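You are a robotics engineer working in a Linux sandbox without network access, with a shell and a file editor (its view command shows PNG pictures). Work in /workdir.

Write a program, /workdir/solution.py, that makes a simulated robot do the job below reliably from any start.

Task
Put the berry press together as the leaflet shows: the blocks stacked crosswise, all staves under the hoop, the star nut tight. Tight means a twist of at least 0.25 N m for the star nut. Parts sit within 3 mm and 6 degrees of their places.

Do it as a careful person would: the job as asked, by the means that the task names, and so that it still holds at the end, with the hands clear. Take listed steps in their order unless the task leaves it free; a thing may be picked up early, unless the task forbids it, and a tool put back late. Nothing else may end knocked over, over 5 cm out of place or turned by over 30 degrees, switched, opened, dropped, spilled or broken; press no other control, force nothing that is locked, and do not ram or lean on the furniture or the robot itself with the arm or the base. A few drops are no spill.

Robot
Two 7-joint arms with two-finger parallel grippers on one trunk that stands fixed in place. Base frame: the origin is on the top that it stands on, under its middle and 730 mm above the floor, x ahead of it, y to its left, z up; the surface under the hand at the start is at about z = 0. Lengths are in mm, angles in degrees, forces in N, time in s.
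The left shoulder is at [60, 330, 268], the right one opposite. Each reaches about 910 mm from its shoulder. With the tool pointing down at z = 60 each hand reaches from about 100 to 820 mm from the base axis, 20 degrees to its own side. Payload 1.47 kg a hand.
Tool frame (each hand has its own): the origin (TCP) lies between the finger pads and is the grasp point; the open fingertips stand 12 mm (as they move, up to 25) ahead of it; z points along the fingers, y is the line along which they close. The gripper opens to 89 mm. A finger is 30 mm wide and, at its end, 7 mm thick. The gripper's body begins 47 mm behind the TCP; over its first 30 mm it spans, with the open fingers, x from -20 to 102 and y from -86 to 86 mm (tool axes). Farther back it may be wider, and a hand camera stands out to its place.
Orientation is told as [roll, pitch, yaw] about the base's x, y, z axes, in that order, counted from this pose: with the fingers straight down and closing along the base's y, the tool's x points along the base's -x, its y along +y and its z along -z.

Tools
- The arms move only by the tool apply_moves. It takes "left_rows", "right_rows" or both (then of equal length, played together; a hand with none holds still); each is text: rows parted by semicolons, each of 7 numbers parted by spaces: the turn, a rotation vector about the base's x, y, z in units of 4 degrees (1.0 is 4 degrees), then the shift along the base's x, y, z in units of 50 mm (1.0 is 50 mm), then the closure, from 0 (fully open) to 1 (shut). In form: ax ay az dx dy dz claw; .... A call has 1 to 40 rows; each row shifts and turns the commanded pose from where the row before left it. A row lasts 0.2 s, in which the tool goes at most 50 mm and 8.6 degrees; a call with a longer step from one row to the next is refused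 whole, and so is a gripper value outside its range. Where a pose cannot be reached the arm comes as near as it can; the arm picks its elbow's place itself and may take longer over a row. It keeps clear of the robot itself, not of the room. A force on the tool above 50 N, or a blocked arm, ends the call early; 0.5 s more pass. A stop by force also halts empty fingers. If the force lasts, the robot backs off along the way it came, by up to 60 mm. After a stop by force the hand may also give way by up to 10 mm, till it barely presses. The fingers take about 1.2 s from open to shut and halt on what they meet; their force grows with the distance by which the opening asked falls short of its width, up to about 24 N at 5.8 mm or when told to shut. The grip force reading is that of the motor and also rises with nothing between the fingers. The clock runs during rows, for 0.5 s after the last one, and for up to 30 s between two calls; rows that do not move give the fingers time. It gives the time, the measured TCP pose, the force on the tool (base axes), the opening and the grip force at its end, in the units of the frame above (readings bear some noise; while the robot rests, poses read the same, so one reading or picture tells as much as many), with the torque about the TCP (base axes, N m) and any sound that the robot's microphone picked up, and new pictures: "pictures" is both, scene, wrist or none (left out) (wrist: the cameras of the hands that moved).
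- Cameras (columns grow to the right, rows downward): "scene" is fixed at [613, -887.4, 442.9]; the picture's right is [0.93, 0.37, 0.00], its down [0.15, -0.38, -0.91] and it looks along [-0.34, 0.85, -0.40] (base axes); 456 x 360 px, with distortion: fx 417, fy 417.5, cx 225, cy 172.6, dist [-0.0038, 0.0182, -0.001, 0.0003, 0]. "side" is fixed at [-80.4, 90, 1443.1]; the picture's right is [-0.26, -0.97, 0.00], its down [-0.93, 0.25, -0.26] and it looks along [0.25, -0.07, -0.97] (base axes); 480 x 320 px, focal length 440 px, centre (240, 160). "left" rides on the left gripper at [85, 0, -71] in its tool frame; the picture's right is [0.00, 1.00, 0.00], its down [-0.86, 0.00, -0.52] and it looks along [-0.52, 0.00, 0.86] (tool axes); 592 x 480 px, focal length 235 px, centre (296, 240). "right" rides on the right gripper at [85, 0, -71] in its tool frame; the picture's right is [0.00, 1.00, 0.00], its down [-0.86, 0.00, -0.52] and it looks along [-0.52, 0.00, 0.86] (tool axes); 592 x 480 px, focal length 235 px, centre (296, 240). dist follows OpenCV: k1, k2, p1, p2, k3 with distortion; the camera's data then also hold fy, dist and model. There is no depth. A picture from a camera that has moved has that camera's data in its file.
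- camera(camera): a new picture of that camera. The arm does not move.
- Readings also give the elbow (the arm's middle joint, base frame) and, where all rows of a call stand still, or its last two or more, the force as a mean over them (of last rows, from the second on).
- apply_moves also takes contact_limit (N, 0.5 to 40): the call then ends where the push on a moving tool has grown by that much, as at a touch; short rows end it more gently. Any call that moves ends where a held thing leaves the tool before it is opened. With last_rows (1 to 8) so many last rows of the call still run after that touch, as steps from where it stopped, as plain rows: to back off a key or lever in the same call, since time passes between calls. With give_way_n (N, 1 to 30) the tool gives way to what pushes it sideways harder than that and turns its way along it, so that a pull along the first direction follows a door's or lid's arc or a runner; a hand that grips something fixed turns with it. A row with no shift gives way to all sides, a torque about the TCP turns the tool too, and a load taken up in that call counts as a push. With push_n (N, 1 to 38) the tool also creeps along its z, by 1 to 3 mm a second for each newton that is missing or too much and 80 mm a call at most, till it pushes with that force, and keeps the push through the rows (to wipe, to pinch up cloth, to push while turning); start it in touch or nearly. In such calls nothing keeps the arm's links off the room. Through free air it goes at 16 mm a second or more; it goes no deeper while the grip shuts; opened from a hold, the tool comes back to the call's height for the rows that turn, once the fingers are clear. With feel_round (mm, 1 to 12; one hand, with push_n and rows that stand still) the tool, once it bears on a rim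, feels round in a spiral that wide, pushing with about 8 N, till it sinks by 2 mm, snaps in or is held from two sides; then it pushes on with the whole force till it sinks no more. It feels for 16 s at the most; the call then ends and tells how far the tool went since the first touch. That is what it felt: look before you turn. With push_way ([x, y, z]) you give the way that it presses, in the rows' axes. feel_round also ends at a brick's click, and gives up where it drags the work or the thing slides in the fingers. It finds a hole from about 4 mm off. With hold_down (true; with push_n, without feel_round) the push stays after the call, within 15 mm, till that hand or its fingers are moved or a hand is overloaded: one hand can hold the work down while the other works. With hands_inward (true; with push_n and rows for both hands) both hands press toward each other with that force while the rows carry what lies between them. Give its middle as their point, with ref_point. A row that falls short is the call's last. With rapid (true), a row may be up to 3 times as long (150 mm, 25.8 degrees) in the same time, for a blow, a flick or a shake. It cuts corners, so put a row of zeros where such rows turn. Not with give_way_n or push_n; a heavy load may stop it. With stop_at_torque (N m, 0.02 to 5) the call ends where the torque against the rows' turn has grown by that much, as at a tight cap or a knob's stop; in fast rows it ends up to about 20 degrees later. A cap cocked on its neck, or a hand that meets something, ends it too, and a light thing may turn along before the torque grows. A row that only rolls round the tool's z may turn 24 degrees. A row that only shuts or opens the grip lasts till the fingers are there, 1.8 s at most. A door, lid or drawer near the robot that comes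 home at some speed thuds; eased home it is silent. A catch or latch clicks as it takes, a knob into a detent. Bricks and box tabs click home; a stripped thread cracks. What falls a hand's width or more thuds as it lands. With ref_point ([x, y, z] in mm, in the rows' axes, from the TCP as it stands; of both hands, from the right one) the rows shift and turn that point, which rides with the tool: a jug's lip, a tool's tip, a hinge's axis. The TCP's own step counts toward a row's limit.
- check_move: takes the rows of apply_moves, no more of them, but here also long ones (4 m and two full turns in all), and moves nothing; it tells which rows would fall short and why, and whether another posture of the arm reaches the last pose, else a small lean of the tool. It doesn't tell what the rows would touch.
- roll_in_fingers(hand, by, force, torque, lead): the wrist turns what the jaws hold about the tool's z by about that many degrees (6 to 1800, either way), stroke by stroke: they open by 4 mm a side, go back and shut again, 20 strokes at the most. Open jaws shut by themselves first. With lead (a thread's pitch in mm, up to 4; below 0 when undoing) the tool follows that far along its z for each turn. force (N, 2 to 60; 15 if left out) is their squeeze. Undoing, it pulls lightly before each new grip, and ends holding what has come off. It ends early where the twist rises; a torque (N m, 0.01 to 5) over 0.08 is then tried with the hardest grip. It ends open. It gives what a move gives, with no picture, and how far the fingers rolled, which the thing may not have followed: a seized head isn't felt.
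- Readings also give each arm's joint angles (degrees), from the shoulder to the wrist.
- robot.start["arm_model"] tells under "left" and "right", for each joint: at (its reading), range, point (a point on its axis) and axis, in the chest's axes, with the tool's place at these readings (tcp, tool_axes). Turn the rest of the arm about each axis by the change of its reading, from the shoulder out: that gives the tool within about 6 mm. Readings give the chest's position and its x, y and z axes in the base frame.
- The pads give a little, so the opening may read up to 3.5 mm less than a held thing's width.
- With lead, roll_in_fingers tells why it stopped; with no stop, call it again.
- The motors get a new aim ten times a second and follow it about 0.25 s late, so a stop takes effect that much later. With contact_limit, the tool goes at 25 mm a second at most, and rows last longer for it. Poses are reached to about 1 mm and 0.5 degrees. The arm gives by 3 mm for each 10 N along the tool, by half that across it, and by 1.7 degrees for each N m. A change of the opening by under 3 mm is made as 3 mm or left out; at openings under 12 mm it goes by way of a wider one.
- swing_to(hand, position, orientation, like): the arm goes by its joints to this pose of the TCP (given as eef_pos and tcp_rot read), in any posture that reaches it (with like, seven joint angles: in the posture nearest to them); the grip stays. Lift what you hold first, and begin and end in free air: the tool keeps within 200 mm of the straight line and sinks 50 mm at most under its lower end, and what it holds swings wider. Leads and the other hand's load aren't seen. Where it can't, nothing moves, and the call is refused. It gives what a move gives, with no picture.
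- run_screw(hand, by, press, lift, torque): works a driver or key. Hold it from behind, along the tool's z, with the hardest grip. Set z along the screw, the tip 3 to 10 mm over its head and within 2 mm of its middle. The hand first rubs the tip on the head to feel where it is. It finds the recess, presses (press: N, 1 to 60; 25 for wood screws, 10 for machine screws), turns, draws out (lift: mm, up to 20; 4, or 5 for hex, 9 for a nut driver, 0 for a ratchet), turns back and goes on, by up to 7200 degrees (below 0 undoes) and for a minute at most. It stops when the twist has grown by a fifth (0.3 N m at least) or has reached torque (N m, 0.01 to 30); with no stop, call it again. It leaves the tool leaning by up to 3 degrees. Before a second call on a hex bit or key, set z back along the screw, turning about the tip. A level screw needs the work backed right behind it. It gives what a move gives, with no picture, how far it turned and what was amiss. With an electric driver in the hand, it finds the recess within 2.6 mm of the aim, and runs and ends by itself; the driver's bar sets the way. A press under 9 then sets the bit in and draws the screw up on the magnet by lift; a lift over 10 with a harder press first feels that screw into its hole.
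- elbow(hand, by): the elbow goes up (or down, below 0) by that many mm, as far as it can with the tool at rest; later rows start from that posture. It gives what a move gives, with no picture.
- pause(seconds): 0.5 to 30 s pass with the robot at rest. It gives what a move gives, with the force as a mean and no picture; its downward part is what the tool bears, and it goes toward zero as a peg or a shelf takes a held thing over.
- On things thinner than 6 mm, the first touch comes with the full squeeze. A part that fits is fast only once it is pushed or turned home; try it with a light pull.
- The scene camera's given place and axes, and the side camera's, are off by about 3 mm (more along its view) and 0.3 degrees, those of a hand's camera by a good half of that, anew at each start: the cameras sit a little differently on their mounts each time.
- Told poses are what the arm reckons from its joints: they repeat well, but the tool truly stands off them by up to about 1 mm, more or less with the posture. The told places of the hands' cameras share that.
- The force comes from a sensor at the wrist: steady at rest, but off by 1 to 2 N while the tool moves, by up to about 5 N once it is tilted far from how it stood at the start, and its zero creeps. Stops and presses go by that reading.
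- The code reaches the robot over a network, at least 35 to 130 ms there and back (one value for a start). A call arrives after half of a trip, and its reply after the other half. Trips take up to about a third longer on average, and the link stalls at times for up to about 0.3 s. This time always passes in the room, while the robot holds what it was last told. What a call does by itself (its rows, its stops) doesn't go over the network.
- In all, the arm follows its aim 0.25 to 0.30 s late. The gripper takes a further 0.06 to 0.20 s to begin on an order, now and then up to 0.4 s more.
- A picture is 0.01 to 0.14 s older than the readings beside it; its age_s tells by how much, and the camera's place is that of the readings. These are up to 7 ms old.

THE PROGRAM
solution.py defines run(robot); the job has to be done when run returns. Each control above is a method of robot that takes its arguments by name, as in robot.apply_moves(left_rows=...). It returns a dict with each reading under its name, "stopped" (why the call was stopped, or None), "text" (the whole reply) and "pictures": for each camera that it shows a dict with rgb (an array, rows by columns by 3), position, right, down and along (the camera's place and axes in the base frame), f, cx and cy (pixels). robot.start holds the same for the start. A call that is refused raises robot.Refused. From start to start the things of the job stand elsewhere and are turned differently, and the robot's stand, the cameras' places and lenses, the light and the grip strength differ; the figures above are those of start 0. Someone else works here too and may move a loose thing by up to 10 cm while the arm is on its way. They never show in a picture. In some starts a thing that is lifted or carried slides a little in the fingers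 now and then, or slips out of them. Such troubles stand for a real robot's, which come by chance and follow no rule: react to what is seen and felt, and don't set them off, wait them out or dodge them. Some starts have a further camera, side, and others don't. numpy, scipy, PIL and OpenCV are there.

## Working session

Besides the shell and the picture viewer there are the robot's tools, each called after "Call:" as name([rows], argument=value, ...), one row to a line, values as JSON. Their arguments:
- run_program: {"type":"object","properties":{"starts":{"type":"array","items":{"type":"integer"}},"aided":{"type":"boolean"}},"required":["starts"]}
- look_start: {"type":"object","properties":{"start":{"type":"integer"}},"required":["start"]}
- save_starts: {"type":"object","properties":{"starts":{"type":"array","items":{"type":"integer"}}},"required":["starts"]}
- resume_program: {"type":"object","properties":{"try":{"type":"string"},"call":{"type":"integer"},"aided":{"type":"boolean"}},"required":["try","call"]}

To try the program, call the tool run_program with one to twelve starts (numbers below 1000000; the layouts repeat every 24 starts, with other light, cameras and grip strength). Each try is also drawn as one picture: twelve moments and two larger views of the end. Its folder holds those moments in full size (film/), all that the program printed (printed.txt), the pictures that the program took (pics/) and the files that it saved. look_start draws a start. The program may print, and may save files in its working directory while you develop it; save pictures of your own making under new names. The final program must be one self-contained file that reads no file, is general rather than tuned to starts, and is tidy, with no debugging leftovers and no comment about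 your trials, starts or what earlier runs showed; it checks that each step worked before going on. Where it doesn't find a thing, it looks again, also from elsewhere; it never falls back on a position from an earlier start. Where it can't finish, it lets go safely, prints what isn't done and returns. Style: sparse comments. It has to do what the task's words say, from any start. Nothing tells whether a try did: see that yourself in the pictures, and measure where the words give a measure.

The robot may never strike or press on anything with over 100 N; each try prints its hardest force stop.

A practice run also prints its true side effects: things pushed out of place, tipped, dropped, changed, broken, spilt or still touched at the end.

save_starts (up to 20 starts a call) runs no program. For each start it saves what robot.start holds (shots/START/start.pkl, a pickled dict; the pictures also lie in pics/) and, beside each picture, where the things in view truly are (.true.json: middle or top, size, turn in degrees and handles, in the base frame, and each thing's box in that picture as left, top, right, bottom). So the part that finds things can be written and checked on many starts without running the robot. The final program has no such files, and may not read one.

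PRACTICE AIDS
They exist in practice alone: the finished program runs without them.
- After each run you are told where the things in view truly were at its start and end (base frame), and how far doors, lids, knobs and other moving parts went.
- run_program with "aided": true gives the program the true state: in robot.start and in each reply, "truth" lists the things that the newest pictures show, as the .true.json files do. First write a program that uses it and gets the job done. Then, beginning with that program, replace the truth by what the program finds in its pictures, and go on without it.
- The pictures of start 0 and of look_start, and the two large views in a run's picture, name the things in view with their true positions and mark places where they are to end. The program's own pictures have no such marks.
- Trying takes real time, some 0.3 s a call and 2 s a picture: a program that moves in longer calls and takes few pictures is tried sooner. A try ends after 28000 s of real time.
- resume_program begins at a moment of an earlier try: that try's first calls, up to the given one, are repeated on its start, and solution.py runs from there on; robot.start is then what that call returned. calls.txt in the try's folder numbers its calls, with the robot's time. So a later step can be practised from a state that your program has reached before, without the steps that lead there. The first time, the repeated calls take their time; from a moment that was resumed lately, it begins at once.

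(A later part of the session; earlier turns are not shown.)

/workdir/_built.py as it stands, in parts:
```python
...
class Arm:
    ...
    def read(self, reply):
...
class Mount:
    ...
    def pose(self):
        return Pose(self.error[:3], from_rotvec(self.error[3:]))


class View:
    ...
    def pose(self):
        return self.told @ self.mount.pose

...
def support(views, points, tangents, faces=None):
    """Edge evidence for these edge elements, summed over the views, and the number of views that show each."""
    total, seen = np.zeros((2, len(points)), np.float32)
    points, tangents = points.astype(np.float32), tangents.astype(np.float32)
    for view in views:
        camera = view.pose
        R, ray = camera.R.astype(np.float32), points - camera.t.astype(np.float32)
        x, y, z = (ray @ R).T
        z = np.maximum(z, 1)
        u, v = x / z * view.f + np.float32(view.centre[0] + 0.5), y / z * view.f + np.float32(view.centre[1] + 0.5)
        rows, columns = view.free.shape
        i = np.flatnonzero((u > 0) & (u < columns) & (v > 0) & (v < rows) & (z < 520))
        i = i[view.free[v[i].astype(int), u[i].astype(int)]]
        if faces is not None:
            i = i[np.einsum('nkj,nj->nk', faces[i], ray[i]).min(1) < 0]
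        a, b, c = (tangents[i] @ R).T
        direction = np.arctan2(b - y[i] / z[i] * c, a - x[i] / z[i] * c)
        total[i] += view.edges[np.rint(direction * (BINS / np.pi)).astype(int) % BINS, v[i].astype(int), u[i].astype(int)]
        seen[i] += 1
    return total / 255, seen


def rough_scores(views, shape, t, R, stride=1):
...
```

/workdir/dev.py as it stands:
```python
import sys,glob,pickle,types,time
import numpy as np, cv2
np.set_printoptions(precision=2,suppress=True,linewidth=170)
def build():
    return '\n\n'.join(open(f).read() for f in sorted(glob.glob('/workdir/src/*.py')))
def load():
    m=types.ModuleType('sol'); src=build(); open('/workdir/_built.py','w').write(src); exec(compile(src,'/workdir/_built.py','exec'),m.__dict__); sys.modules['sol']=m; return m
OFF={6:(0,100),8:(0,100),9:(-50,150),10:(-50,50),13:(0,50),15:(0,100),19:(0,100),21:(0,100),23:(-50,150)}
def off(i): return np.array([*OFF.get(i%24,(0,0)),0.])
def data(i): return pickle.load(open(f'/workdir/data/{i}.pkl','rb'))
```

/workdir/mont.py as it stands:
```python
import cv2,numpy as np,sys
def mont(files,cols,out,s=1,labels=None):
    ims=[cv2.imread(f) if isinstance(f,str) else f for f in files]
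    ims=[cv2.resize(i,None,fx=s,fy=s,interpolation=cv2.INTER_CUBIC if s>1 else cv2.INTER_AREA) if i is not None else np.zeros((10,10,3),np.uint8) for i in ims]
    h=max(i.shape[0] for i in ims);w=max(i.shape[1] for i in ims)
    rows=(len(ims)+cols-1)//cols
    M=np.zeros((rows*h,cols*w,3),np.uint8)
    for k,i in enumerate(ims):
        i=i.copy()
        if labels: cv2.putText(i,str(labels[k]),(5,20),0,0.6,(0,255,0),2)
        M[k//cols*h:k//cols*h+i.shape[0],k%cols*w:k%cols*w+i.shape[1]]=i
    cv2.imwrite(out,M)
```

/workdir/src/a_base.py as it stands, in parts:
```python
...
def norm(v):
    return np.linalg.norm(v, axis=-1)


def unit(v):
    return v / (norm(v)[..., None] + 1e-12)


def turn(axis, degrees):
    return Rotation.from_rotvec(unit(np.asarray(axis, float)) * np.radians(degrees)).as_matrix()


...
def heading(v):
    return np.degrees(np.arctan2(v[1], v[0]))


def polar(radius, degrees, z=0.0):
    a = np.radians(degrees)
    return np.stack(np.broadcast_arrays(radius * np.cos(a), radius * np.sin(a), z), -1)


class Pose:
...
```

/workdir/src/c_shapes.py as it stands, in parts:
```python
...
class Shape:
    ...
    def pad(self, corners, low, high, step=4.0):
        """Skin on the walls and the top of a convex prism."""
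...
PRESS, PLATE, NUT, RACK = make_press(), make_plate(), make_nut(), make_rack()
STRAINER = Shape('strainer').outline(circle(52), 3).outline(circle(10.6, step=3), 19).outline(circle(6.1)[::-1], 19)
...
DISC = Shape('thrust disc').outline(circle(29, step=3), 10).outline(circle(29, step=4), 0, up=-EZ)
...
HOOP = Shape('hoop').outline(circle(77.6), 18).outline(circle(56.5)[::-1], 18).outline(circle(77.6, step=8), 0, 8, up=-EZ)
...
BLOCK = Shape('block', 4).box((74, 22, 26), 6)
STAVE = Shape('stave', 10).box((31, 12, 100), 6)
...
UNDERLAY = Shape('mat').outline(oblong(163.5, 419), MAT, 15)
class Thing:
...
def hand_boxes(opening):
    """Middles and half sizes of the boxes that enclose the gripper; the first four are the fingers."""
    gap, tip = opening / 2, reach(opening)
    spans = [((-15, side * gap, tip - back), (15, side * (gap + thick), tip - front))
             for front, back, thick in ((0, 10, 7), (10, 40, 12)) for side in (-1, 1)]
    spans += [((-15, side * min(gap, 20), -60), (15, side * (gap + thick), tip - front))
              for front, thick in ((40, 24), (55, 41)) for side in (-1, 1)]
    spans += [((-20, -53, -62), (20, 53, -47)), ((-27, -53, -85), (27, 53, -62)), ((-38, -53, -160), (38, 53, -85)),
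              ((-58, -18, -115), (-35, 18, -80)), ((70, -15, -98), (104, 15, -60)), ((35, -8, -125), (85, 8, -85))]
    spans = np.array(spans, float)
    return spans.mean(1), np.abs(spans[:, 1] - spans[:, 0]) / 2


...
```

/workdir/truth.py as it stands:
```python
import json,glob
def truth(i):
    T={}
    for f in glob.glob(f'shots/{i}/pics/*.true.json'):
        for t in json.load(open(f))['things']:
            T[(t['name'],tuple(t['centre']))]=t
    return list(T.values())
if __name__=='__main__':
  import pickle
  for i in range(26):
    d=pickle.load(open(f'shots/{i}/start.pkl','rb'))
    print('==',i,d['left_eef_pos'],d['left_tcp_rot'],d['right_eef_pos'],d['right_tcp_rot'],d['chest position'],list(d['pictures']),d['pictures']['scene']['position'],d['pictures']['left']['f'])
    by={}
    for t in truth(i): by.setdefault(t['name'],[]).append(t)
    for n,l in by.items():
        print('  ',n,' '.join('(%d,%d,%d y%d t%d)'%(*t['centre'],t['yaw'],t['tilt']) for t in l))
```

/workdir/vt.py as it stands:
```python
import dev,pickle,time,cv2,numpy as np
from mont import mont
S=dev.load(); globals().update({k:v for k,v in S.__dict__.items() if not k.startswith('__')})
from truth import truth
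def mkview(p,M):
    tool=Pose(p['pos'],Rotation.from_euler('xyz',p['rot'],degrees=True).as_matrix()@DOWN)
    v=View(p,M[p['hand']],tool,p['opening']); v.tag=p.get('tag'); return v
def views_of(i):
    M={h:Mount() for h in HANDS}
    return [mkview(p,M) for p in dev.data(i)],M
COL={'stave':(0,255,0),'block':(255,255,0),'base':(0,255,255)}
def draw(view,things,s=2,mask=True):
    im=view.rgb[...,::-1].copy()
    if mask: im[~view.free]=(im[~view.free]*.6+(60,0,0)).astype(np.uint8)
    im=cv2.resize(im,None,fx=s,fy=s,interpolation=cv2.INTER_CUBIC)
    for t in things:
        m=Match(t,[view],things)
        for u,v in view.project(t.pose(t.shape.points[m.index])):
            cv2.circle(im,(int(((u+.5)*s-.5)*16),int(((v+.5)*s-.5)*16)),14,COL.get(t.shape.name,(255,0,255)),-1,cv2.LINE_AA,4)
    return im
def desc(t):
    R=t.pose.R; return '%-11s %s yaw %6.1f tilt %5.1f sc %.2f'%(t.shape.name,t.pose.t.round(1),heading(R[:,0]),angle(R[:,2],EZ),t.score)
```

View /workdir/v/a.png

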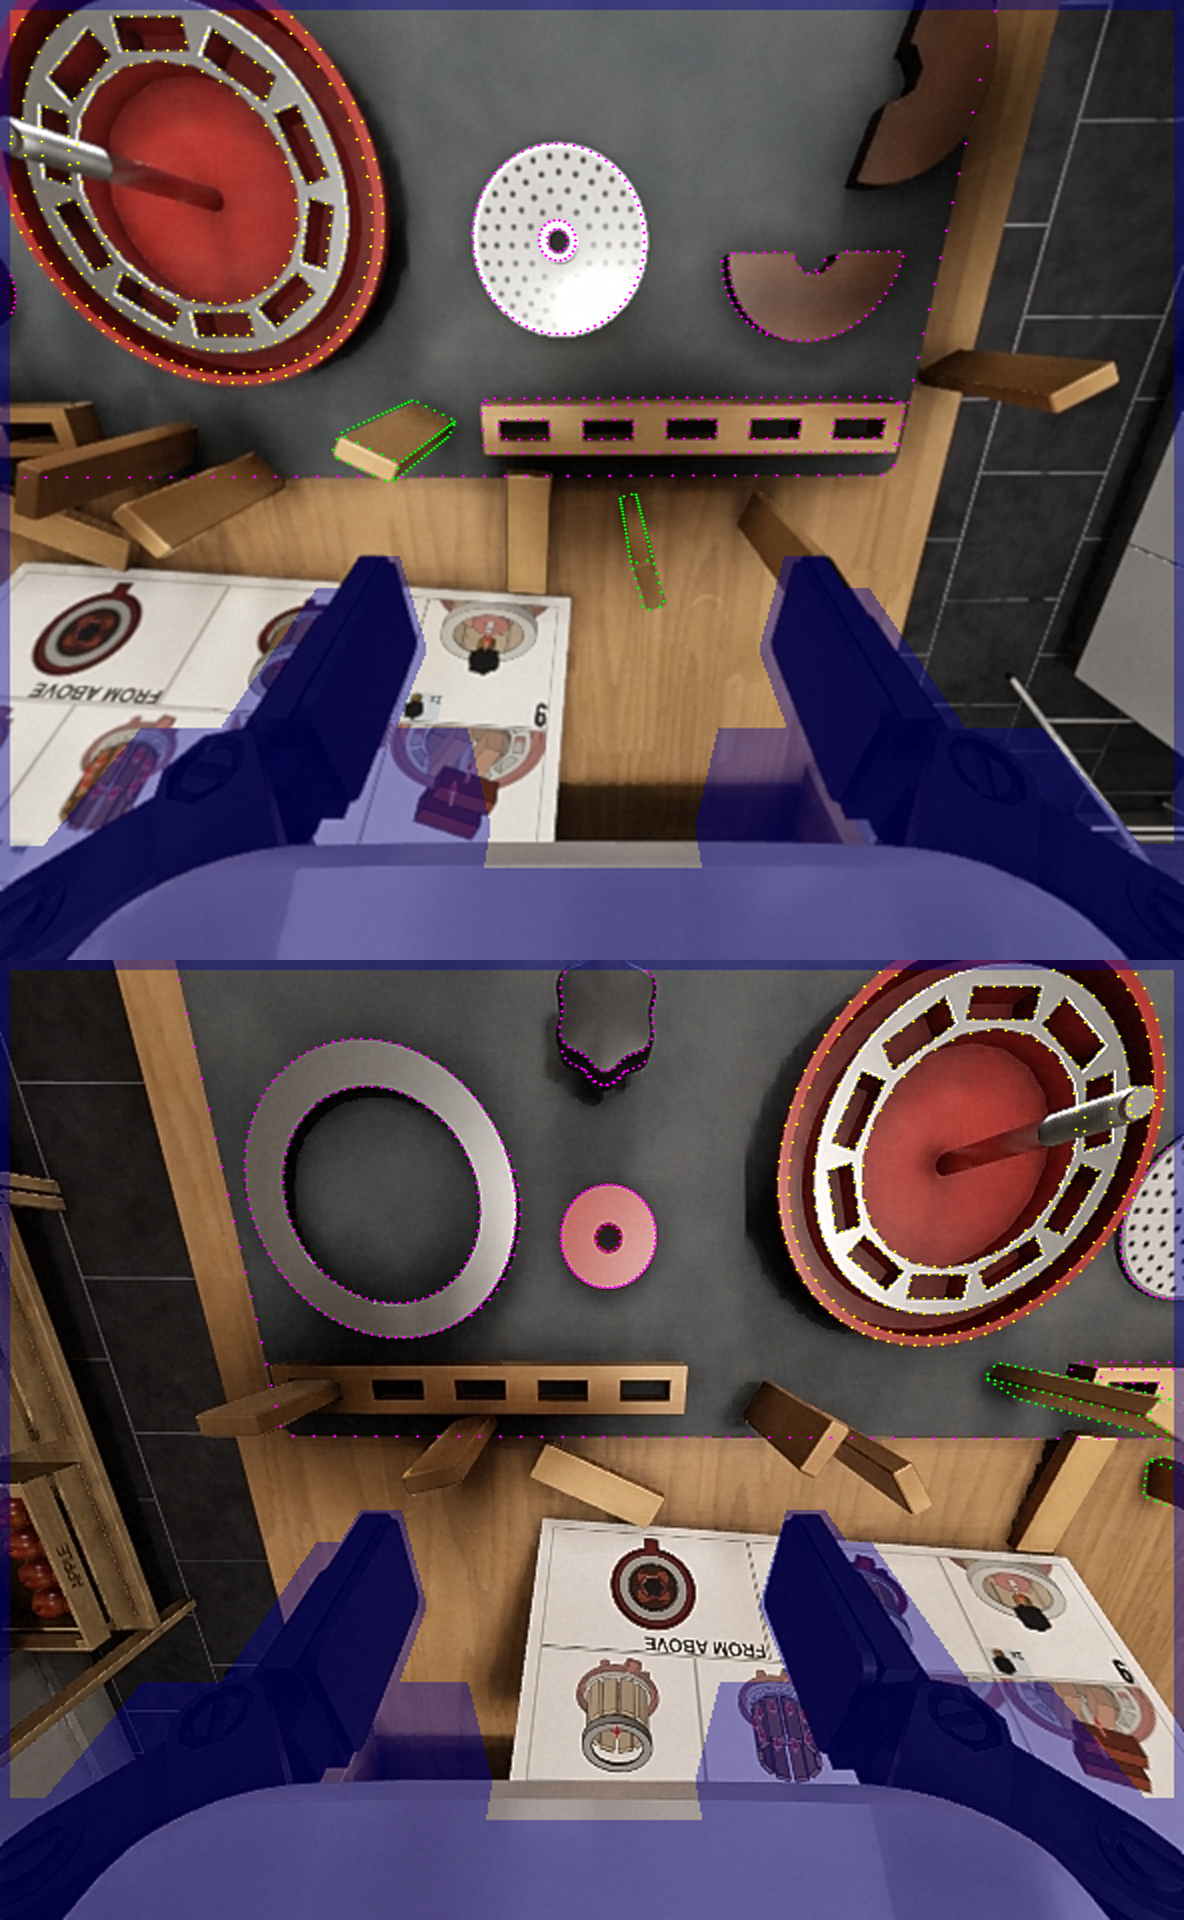

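```bash
cd /workdir; python - <<'EOF'
s=open('src/c_shapes.py').read()
s=s.replace("((-20, -53, -62), (20, 53, -47)), ((-27, -53, -85), (27, 53, -62))","((-20, -53, -72), (26, 53, -47)), ((-28, -53, -85), (30, 53, -72))")
open('src/c_shapes.py','w').write(s)
EOF
cat > src/e_search.py <<'EOF'
# ---------------------------------------------------------------- finding things

def edge_lines(views, region, top):
    """Straight edges in space, from pairs of views and borne out by the others."""
    low, high = np.r_[region[0], -6], np.r_[region[1], top]
    eyes = np.array([view.pose.t for view in views])
    lines, owners = [], []
    for a, view in enumerate(views):
        rays = view.segments
        apart = norm(eyes - eyes[a])
        for b in [b for b in np.argsort(apart) if apart[b] > 40][:7]:
            other = views[b].segments
            planes = unit(np.cross(other[:, 0], other[:, 1]))
            depth = (planes @ (eyes[b] - eyes[a])) / (rays @ planes.T + 1e-9)
            height = eyes[a, 2] + depth * rays[:, :, 2:]
            crossing = np.abs(unit(np.cross(rays[:, 0], rays[:, 1])) @ planes.T) < 0.985
            i, j = np.nonzero(((height > low[2]) & (height < top) & (depth > 0)).all(1) & crossing)
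            ends = eyes[a] + depth[i, :, j][..., None] * rays[i]
            first, last = unit(other[j, 0]), unit(other[j, 1])
            place = np.einsum('nkj,nj->nk', unit(ends - eyes[b]) - first[:, None], last - first) / norm(last - first)[:, None] ** 2
            shared = np.minimum(place.max(1), 1) - np.maximum(place.min(1), 0)
            keep = (shared > 0.6 * np.maximum(np.ptp(place, axis=1), 1)) & ((ends > low) & (ends < high)).all((1, 2))
            keep &= norm(ends[:, 0] - ends[:, 1]) > 35
            lines.append(ends[keep])
            owners.append(a * 10000 + i[keep])
    lines, owners = np.concatenate(lines + [np.empty((0, 2, 3))]), np.concatenate(owners + [[]])
    way = lines[:, 1] - lines[:, 0]
    points = lines[:, :1] + np.linspace(0.08, 0.92, 8)[:, None] * way[:, None]
    total, seen = support(views, points.reshape(-1, 3), np.repeat(unit(way), 8, 0))
    score = total.reshape(-1, 8).sum(1) / (seen.reshape(-1, 8).sum(1) + 8)
    order = np.argsort(-score)
    order = order[np.sort(np.unique(owners[order], return_index=True)[1])]
    kept = np.empty((0, 2, 3))
    for line in lines[order[score[order] > 0.3]]:
        if not (np.minimum(norm(kept - line).max(1), norm(kept - line[::-1]).max(1)) < 5).any():
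            kept = np.r_[kept, [line]]
    return kept


def box_seeds(views, shape, lines):
    """For each line, the best pose of a box that has it as a long edge."""
    long_axis = int(shape.half.argmax())
    axes = np.roll(np.eye(3), -long_axis, 1)
    length, wide, thick = shape.half @ axes
    lengths = norm(lines[:, 1] - lines[:, 0])
    t, R, owners = [], [], []
    for k in np.flatnonzero((lengths > 0.9 * length) & (lengths < 2.2 * length)):
        start, end = lines[k]
        d = unit(end - start)
        u = unit(np.cross(d, EZ if abs(d[2]) < 0.9 else EX))
        across = polar(1, np.arange(0, 360, 10)) @ np.array([u, np.cross(d, u), d])
        frames = np.stack([np.tile(d, (36, 1)), across, np.cross(d, across)], 2)
        middles = [(start + end) / 2] if lengths[k] > 2 * length - 8 else [start + d * length, end - d * length]
        for middle, side in itertools.product(middles, (-1, 1)):
            centres = middle + frames @ vec(0, wide, side * thick)
            lowest = centres[:, 2] - np.abs(frames[:, 2]) @ (length, wide, thick)
            rests = (lowest > -6) & (lowest < 45)
            t.append(centres[rests])
            R.append(frames[rests] @ axes.T)
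            owners.append(np.full(rests.sum(), k))
    if not t:
        return []
    t, R, owners = np.concatenate(t), np.concatenate(R), np.concatenate(owners)
    scores = rough_scores(views, shape, t, R, stride=5)
    order = np.argsort(-scores)
    order = order[np.sort(np.unique(owners[order], return_index=True)[1])]
    return [Thing(shape, Pose(t[k], R[k]), scores[k]) for k in order]


class Planes:
    """Evidence for level edges at given heights, on a grid over a region."""

    CELL, WAYS = 2.5, 8

    def __init__(self, views, region):
        self.views, self.maps = views, {}
        self.grid = np.stack(np.meshgrid(*(np.arange(a, b, self.CELL) for a, b in zip(*region)), [0.0], indexing='ij'), -1)[:, :, 0]

    def at(self, z):
        if z not in self.maps:
            points = self.grid.reshape(-1, 3) + z * EZ
            sums = [support(self.views, points, np.tile(polar(1, k * 180 / self.WAYS), (len(points), 1))) for k in range(self.WAYS)]
            self.maps[z] = np.array([total / (seen + 0.7) for total, seen in sums]).reshape(self.WAYS, *self.grid.shape[:2])
        return self.maps[z]

    def seeds(self, shape, R, z, yaws, count):
        """The best poses of the shape, turned by R and then by each yaw, with its top outline at z."""
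        points, tangents = shape.points @ R.T, shape.tangents @ R.T
        level = np.abs(tangents[:, 2]) < 0.1
        heights, numbers = np.unique(points[level, 2].round() + 1e-3, return_counts=True)
        top = heights[np.argmax(numbers + heights * 0.1)]
        pick = np.flatnonzero(level & (np.abs(points[:, 2] - top) < 3))
        pick = pick[::1 + len(pick) // 60]
        rim = int(norm(points[pick, :2]).max() / self.CELL) + 2
        evidence = np.pad(self.at(z), ((0, 0), (rim, rim), (rim, rim)))
        rows, columns = self.grid.shape[:2]
        scores = np.zeros((len(yaws), rows, columns), np.float32)
        for score, yaw in zip(scores, yaws):
            cells = np.rint(points[pick] @ turn(EZ, yaw).T / self.CELL).astype(int) + rim
            ways = np.rint((heading(tangents[pick].T) + yaw) * self.WAYS / 180).astype(int) % self.WAYS
            for (i, j, _), k in zip(cells, ways):
                score += evidence[k, i:i + rows, j:j + columns]
        best = scores.max(0) / len(pick)
        i, j = np.nonzero((best == cv2.dilate(best, np.ones((7, 7)))) & (best > 0.15))
        return [Thing(shape, Pose(self.grid[i[k], j[k]] + (z - top) * EZ, turn(EZ, yaws[scores[:, i[k], j[k]].argmax()]) @ R), best[i[k], j[k]])
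                for k in np.argsort(-best[i, j])[:count]]


def usual_rests(shape):
    """Turn, height of the top outline and yaws to try, for the ways in which the shape usually lies."""
    upright, half_turn = np.eye(3), np.arange(0, 180, 7.5)
    return {PRESS: [(upright, 50, np.arange(0, 36, 6))],
            UNDERLAY: [(upright, 8, np.arange(-10, 11))],
            RACK: [(upright, 26, np.arange(0, 180, 3))],
            STRAINER: [(upright, 8, [0])],
            DISC: [(upright, 16, [0]), (upright, 8, [0])],
            HOOP: [(upright, 26, [0]), (upright, 16, [0])],
            NUT: [(upright, 50, np.arange(0, 60, 10))],
            PLATE: [(upright, z, np.arange(0, 360, 7.5)) for z in (16, 26)],
            BLOCK: [(R, 26, half_turn) for R in (upright, turn(EX, 90))],
            STAVE: [(upright, 104, half_turn), (turn(EX, 90), 16, half_turn)]}[shape]
EOF
python - <<'EOF'
from vt import *
V,M=views_of(0)
V=V[:18]
region=(vec(-80,-560),vec(720,560))
t=time.time()
for v in V: v.edges, v.segments
print('prep',time.time()-t); t=time.time()
P=Planes(V,region)
for sh in (PRESS,UNDERLAY,RACK,STRAINER,DISC,HOOP,NUT,PLATE,BLOCK,STAVE):
    for R,z,yaws in usual_rests(sh):
        t=time.time(); s=P.seeds(sh,R,z,yaws,sh.count+2); print('--',sh.name,z,'%.1f'%(time.time()-t))
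        for x in s: 
            d=desc(x); fit(x,V); print(d,'->',desc(x)[11:])
t=time.time(); L=edge_lines(V,region,130); print(len(L),time.time()-t)
for sh in (BLOCK,STAVE):
    t=time.time(); s=box_seeds(V,sh,L); print(sh.name,len(s),time.time()-t)
    for x in s[:6]: d=desc(x); fit(x,V); print(d,'->',desc(x)[11:])
EOF
```

```text
prep 5.968490123748779
-- base 50 0.4
base        [340. -75.   7.] yaw    0.0 tilt   0.0 sc 0.71 ->  [340.8 -75.    7.6] yaw    0.1 tilt   0.4 sc 0.71
base        [ 372.5 -385.     7. ] yaw   12.0 tilt   0.0 sc 0.25 ->  [ 372.8 -384.7    6.9] yaw   12.0 tilt   0.6 sc 0.18
base        [ 367.5 -375.     7. ] yaw    0.0 tilt   0.0 sc 0.25 ->  [ 367.7 -374.5    6.2] yaw    0.1 tilt   1.2 sc 0.19
-- mat 8 0.5
mat         [345.  -72.5  -0. ] yaw    0.0 tilt   0.0 sc 0.61 ->  [344.7 -74.6  -0.7] yaw    0.2 tilt   0.4 sc 0.69
mat         [ 345.  -107.5   -0. ] yaw    0.0 tilt   0.0 sc 0.53 ->  [ 345.  -110.5   -0.9] yaw    0.2 tilt   0.8 sc 0.54
mat         [345.  -37.5  -0. ] yaw    0.0 tilt   0.0 sc 0.52 ->  [345.  -34.4  -1.1] yaw    0.2 tilt   0.8 sc 0.55
-- rack 26 0.6
rack        [ 470.  -342.5   16. ] yaw   90.0 tilt   0.0 sc 0.76 ->  [ 470.4 -342.7   15.9] yaw   89.9 tilt   0.4 sc 0.77
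rack        [467.5 192.5  16. ] yaw   90.0 tilt   0.0 sc 0.69 ->  [468.5 193.6  19.3] yaw   90.2 tilt   1.5 sc 0.69
rack        [ 470. -290.   16.] yaw   90.0 tilt   0.0 sc 0.66 ->  [ 470.3 -288.7   16.3] yaw   89.9 tilt   0.3 sc 0.61
rack        [ 470. -315.   16.] yaw   90.0 tilt   0.0 sc 0.66 ->  [ 470.1 -310.2   17. ] yaw   89.9 tilt   1.3 sc 0.50
-- strainer 8 0.0
strainer    [357.5 107.5   5. ] yaw    0.0 tilt   0.0 sc 0.65 ->  [358.7 109.2   8. ] yaw   -0.0 tilt   0.2 sc 0.61
strainer    [ 355. -395.    5.] yaw    0.0 tilt   0.0 sc 0.45 ->  [ 357.9 -392.7    9.8] yaw    0.0 tilt   0.7 sc 0.28
strainer    [ 635.  -202.5    5. ] yaw    0.0 tilt   0.0 sc 0.33 ->  [ 636.1 -202.2    6.6] yaw    0.0 tilt   3.2 sc 0.23
-- thrust disc 16 0.5
thrust disc [ 377.5 -260.     6. ] yaw    0.0 tilt   0.0 sc 0.78 ->  [ 377.6 -259.6    5.6] yaw   -0.0 tilt   1.0 sc 0.84
thrust disc [372.5  92.5   6. ] yaw    0.0 tilt   0.0 sc 0.50 ->  [372.4  92.2   4.9] yaw    0.0 tilt   3.2 sc 0.29
thrust disc [345.  95.   6.] yaw    0.0 tilt   0.0 sc 0.48 ->  [344.5  94.6   5.4] yaw   -0.1 tilt   3.1 sc 0.29
-- thrust disc 8 0.0
thrust disc [ 377.5 -260.    -2. ] yaw    0.0 tilt   0.0 sc 0.59 ->  [ 377.5 -259.6    5.3] yaw    0.0 tilt   0.6 sc 0.83
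thrust disc [352.5  87.5  -2. ] yaw    0.0 tilt   0.0 sc 0.49 ->  [352.2  85.7  -0.1] yaw   -0.3 tilt   7.6 sc 0.31
thrust disc [370.  90.  -2.] yaw    0.0 tilt   0.0 sc 0.49 ->  [370.8  88.9  -0.4] yaw    0.0 tilt   2.7 sc 0.31
-- hoop 26 0.0
hoop        [ 360. -390.    8.] yaw    0.0 tilt   0.0 sc 0.71 ->  [ 359.4 -391.5    5.8] yaw    0.0 tilt   0.2 sc 0.88
hoop        [340. -75.   8.] yaw    0.0 tilt   0.0 sc 0.47 ->  [340.5 -74.9  10.5] yaw   -0.0 tilt   0.6 sc 0.37
hoop        [ 337.5 -392.5    8. ] yaw    0.0 tilt   0.0 sc 0.32 ->  [ 337.8 -392.8    6.7] yaw    0.0 tilt   1.5 sc 0.24
-- hoop 16 0.0
hoop        [ 357.5 -395.    -2. ] yaw    0.0 tilt   0.0 sc 0.56 ->  [ 359.4 -391.5    5.8] yaw   -0.0 tilt   0.2 sc 0.88
hoop        [337.5 -67.5  -2. ] yaw    0.0 tilt   0.0 sc 0.39 ->  [338.6 -68.5   0.4] yaw    0.0 tilt   1.3 sc 0.29
hoop        [327.5 -57.5  -2. ] yaw    0.0 tilt   0.0 sc 0.37 ->  [327.2 -58.6  -3.1] yaw   -0.0 tilt   1.5 sc 0.27
-- star nut 50 0.0
star nut    [ 280.  -262.5    4. ] yaw    0.0 tilt   0.0 sc 0.59 ->  [ 283.6 -262.7    5.9] yaw   -1.9 tilt   3.2 sc 0.49
star nut    [ 610. -225.    4.] yaw   10.0 tilt   0.0 sc 0.41 ->  [ 612.1 -224.3    4.4] yaw   11.3 tilt   4.2 sc 0.32
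star nut    [367.5 105.    4. ] yaw   50.0 tilt   0.0 sc 0.41 ->  [367.6 104.8   3.8] yaw   47.8 tilt   0.7 sc 0.23
-- half plate 16 0.1
half plate  [360. 110.  -0.] yaw -127.5 tilt   0.0 sc 0.61 ->  [358.3 109.5   1.3] yaw -126.9 tilt   7.5 sc 0.47
half plate  [362.5 262.5  -0. ] yaw  -90.0 tilt   0.0 sc 0.54 ->  [362.9 261.    8.9] yaw  -89.5 tilt   2.4 sc 0.72
half plate  [280. 290.  -0.] yaw  -15.0 tilt   0.0 sc 0.49 ->  [276.9 290.8   4.6] yaw  -15.1 tilt  10.4 sc 0.49
half plate  [ 532.5 -257.5   -0. ] yaw -112.5 tilt   0.0 sc 0.40 ->  [ 536.  -259.4   -6.1] yaw -116.5 tilt   7.0 sc 0.40
-- half plate 26 0.1
half plate  [362.5 260.   10. ] yaw  -90.0 tilt   0.0 sc 0.71 ->  [362.9 260.9   9.1] yaw  -89.5 tilt   1.9 sc 0.73
half plate  [277.5 290.   10. ] yaw  -15.0 tilt   0.0 sc 0.65 ->  [278.2 289.6   9.6] yaw  -14.6 tilt   0.3 sc 0.77
half plate  [360.  117.5  10. ] yaw -142.5 tilt   0.0 sc 0.47 ->  [359.4 115.9   6.6] yaw -143.4 tilt   0.8 sc 0.33
half plate  [370.   97.5  10. ] yaw   45.0 tilt   0.0 sc 0.46 ->  [369.8  97.8   7.3] yaw   44.2 tilt   3.2 sc 0.27
-- block 26 0.0
block       [ 465.  -342.5   13. ] yaw   90.0 tilt   0.0 sc 0.62 ->  [ 466.5 -342.4   13.8] yaw   90.2 tilt   3.7 sc 0.48
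block       [ 475.  -342.5   13. ] yaw   90.0 tilt   0.0 sc 0.61 ->  [ 472.3 -342.2   13.3] yaw   89.9 tilt  10.9 sc 0.51
block       [ 465. -320.   13.] yaw   90.0 tilt   0.0 sc 0.61 ->  [ 466.1 -320.6   14.7] yaw   90.1 tilt   2.6 sc 0.51
block       [ 475. -320.   13.] yaw   90.0 tilt   0.0 sc 0.61 ->  [ 472.3 -320.7   14.4] yaw   89.3 tilt  11.9 sc 0.54
block       [ 475.  -287.5   13. ] yaw   90.0 tilt   0.0 sc 0.60 ->  [ 472.4 -288.6   13.9] yaw   89.8 tilt  11.8 sc 0.53
block       [ 465.  -372.5   13. ] yaw   90.0 tilt   0.0 sc 0.60 ->  [ 467.2 -374.7   15.3] yaw   90.3 tilt   8.3 sc 0.48
-- block 26 0.0
block       [472.5 280.   15. ] yaw   90.0 tilt  90.0 sc 0.63 ->  [470.5 282.   15.9] yaw   91.0 tilt 105.0 sc 0.46
block       [472.5 270.   15. ] yaw   90.0 tilt  90.0 sc 0.63 ->  [470.  269.5  18.3] yaw   91.3 tilt 104.1 sc 0.49
block       [472.5 292.5  15. ] yaw   90.0 tilt  90.0 sc 0.62 ->  [469.5 292.1  19.6] yaw   90.4 tilt 102.1 sc 0.57
block       [ 475. -265.   15.] yaw   90.0 tilt  90.0 sc 0.62 ->  [ 473.4 -267.9   12.5] yaw   89.8 tilt 103.5 sc 0.52
block       [ 475.  -287.5   15. ] yaw   90.0 tilt  90.0 sc 0.62 ->  [ 472.4 -288.6   15.6] yaw   90.1 tilt  95.4 sc 0.46
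block       [472.5 247.5  15. ] yaw   90.0 tilt  90.0 sc 0.62 ->  [469.9 247.7  19.1] yaw   90.6 tilt 100.6 sc 0.50
-- stave 104 0.3
stave       [ 470. -450.   54.] yaw   90.0 tilt   0.0 sc 0.71 ->  [ 469.9 -448.7   54.4] yaw   90.7 tilt   2.2 sc 0.49
stave       [535. 250.  54.] yaw  157.5 tilt   0.0 sc 0.64 ->  [536.6 248.5  51.7] yaw  159.8 tilt   0.9 sc 0.54
stave       [ 482.5 -152.5   54. ] yaw  150.0 tilt   0.0 sc 0.62 ->  [ 482.4 -151.7   56.7] yaw  156.0 tilt   1.0 sc 0.56
stave       [465.   17.5  54. ] yaw   60.0 tilt   0.0 sc 0.62 ->  [465.7  17.7  57. ] yaw   62.2 tilt   0.4 sc 0.59
stave       [432.5 362.5  54. ] yaw  120.0 tilt   0.0 sc 0.59 ->  [432.1 365.   51.2] yaw  121.5 tilt   0.5 sc 0.55
stave       [ 647.5 -260.    54. ] yaw    0.0 tilt   0.0 sc 0.56 ->  [ 647.3 -258.7   53.1] yaw    0.4 tilt   2.2 sc 0.20
stave       [ 500.  -352.5   54. ] yaw  112.5 tilt   0.0 sc 0.55 ->  [ 499.9 -353.4   53.5] yaw  110.3 tilt   0.2 sc 0.55
stave       [540.  162.5  54. ] yaw   22.5 tilt   0.0 sc 0.53 ->  [541.6 160.4  51.7] yaw   17.3 tilt   1.0 sc 0.56
stave       [ 610.  -207.5   54. ] yaw   82.5 tilt   0.0 sc 0.50 ->  [ 608.7 -211.8   54.1] yaw   74.2 tilt   4.5 sc 0.27
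stave       [ 482.5 -282.5   54. ] yaw   90.0 tilt   0.0 sc 0.50 ->  [ 482.2 -281.8   54.2] yaw   90.4 tilt   2.6 sc 0.23
stave       [480. 170.  54.] yaw   90.0 tilt   0.0 sc 0.49 ->  [479.6 170.9  54.2] yaw   88.1 tilt   3.1 sc 0.25
stave       [480.  207.5  54. ] yaw   90.0 tilt   0.0 sc 0.49 ->  [479.5 208.3  53. ] yaw   94.5 tilt   3.2 sc 0.23
-- stave 16 0.0
stave       [552.5  80.   10. ] yaw   82.5 tilt  90.0 sc 0.59 ->  [552.9  80.3   9.2] yaw   84.8 tilt  94.0 sc 0.56
stave       [ 547.5 -265.    10. ] yaw  150.0 tilt  90.0 sc 0.59 ->  [ 548.6 -264.2    5. ] yaw  154.2 tilt  86.4 sc 0.59
stave       [ 470.  -257.5   10. ] yaw    0.0 tilt  90.0 sc 0.56 ->  [ 470.  -257.2   20.6] yaw    0.0 tilt  87.7 sc 0.69
stave       [ 470. -275.   10.] yaw    0.0 tilt  90.0 sc 0.53 ->  [ 469.9 -272.7   20.8] yaw   -0.1 tilt  86.7 sc 0.60
stave       [470. 275.  10.] yaw    0.0 tilt  90.0 sc 0.53 ->  [468.5 277.8  23.4] yaw    0.7 tilt  94.3 sc 0.63
stave       [ 467.5 -315.    10. ] yaw    0.0 tilt  90.0 sc 0.52 ->  [ 469.8 -307.6   20.9] yaw   -0.2 tilt  89.3 sc 0.67
stave       [360. 110.  10.] yaw  127.5 tilt  90.0 sc 0.51 ->  [360.4 109.    9.2] yaw  127.9 tilt  91.3 sc 0.30
stave       [467.5 175.   10. ] yaw    0.0 tilt  90.0 sc 0.51 ->  [468.8 173.   19.5] yaw    0.1 tilt  88.7 sc 0.49
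stave       [ 472.5 -380.    10. ] yaw    0.0 tilt  90.0 sc 0.51 ->  [ 470.  -376.5   21.6] yaw    0.1 tilt  90.4 sc 0.63
stave       [470. 215.  10.] yaw    0.0 tilt  90.0 sc 0.51 ->  [468.9 213.8  22.7] yaw    0.4 tilt  94.9 sc 0.57
stave       [470.  237.5  10. ] yaw    0.0 tilt  90.0 sc 0.51 ->  [468.6 234.7  23.8] yaw    0.7 tilt  94.0 sc 0.57
stave       [ 467.5 -327.5   10. ] yaw    0.0 tilt  90.0 sc 0.51 ->  [ 469.8 -328.6   21.2] yaw    0.0 tilt  89.5 sc 0.65
2881 1.36075758934021
block 2238 3.0500221252441406
block       [153.2  69.8  16.7] yaw -162.4 tilt   7.7 sc 0.75 ->  [152.8  70.   17.6] yaw -162.5 tilt   7.5 sc 0.67
block       [ 150.9 -273.6   13.3] yaw   -6.4 tilt   6.3 sc 0.73 ->  [ 151.9 -273.5   14.7] yaw   -5.7 tilt   7.3 sc 0.70
block       [ 150.7 -273.3   13.8] yaw   -5.4 tilt   8.1 sc 0.73 ->  [ 151.9 -273.5   14.7] yaw   -5.7 tilt   7.3 sc 0.69
block       [ 151.8 -273.6   14.2] yaw   -4.9 tilt 173.0 sc 0.72 ->  [ 151.9 -273.5   14.7] yaw   -5.7 tilt 172.8 sc 0.69
block       [156.   70.7  17.6] yaw   17.5 tilt 174.2 sc 0.72 ->  [152.9  70.   17.6] yaw   17.5 tilt 172.5 sc 0.66
block       [151.   70.3  15.6] yaw   16.3 tilt 172.6 sc 0.71 ->  [152.9  70.   17.6] yaw   17.5 tilt 172.5 sc 0.66
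stave 1107 1.562575340270996
stave       [ 470.4 -258.    22.5] yaw  179.9 tilt  90.3 sc 0.76 ->  [ 470.1 -258.1   21.9] yaw  180.0 tilt  92.0 sc 0.69
stave       [ 470.6 -259.3   19.8] yaw  180.0 tilt  90.4 sc 0.73 ->  [ 470.1 -258.1   21.9] yaw  180.0 tilt  92.0 sc 0.69
stave       [552.5  80.6   8.9] yaw  -94.5 tilt  85.8 sc 0.72 ->  [552.4  80.3   9.2] yaw  -94.2 tilt  85.1 sc 0.57
stave       [ 470.9 -261.1   20.6] yaw  179.9 tilt  90.4 sc 0.71 ->  [ 470.1 -258.2   21.9] yaw  180.0 tilt  91.9 sc 0.69
stave       [465.4  17.5  55.7] yaw   60.0 tilt   0.5 sc 0.70 ->  [465.7  17.7  57. ] yaw   62.3 tilt   0.3 sc 0.59
stave       [466.1  18.8  59.2] yaw   60.0 tilt   0.3 sc 0.69 ->  [465.7  17.8  57.1] yaw   62.4 tilt   0.3 sc 0.59
```

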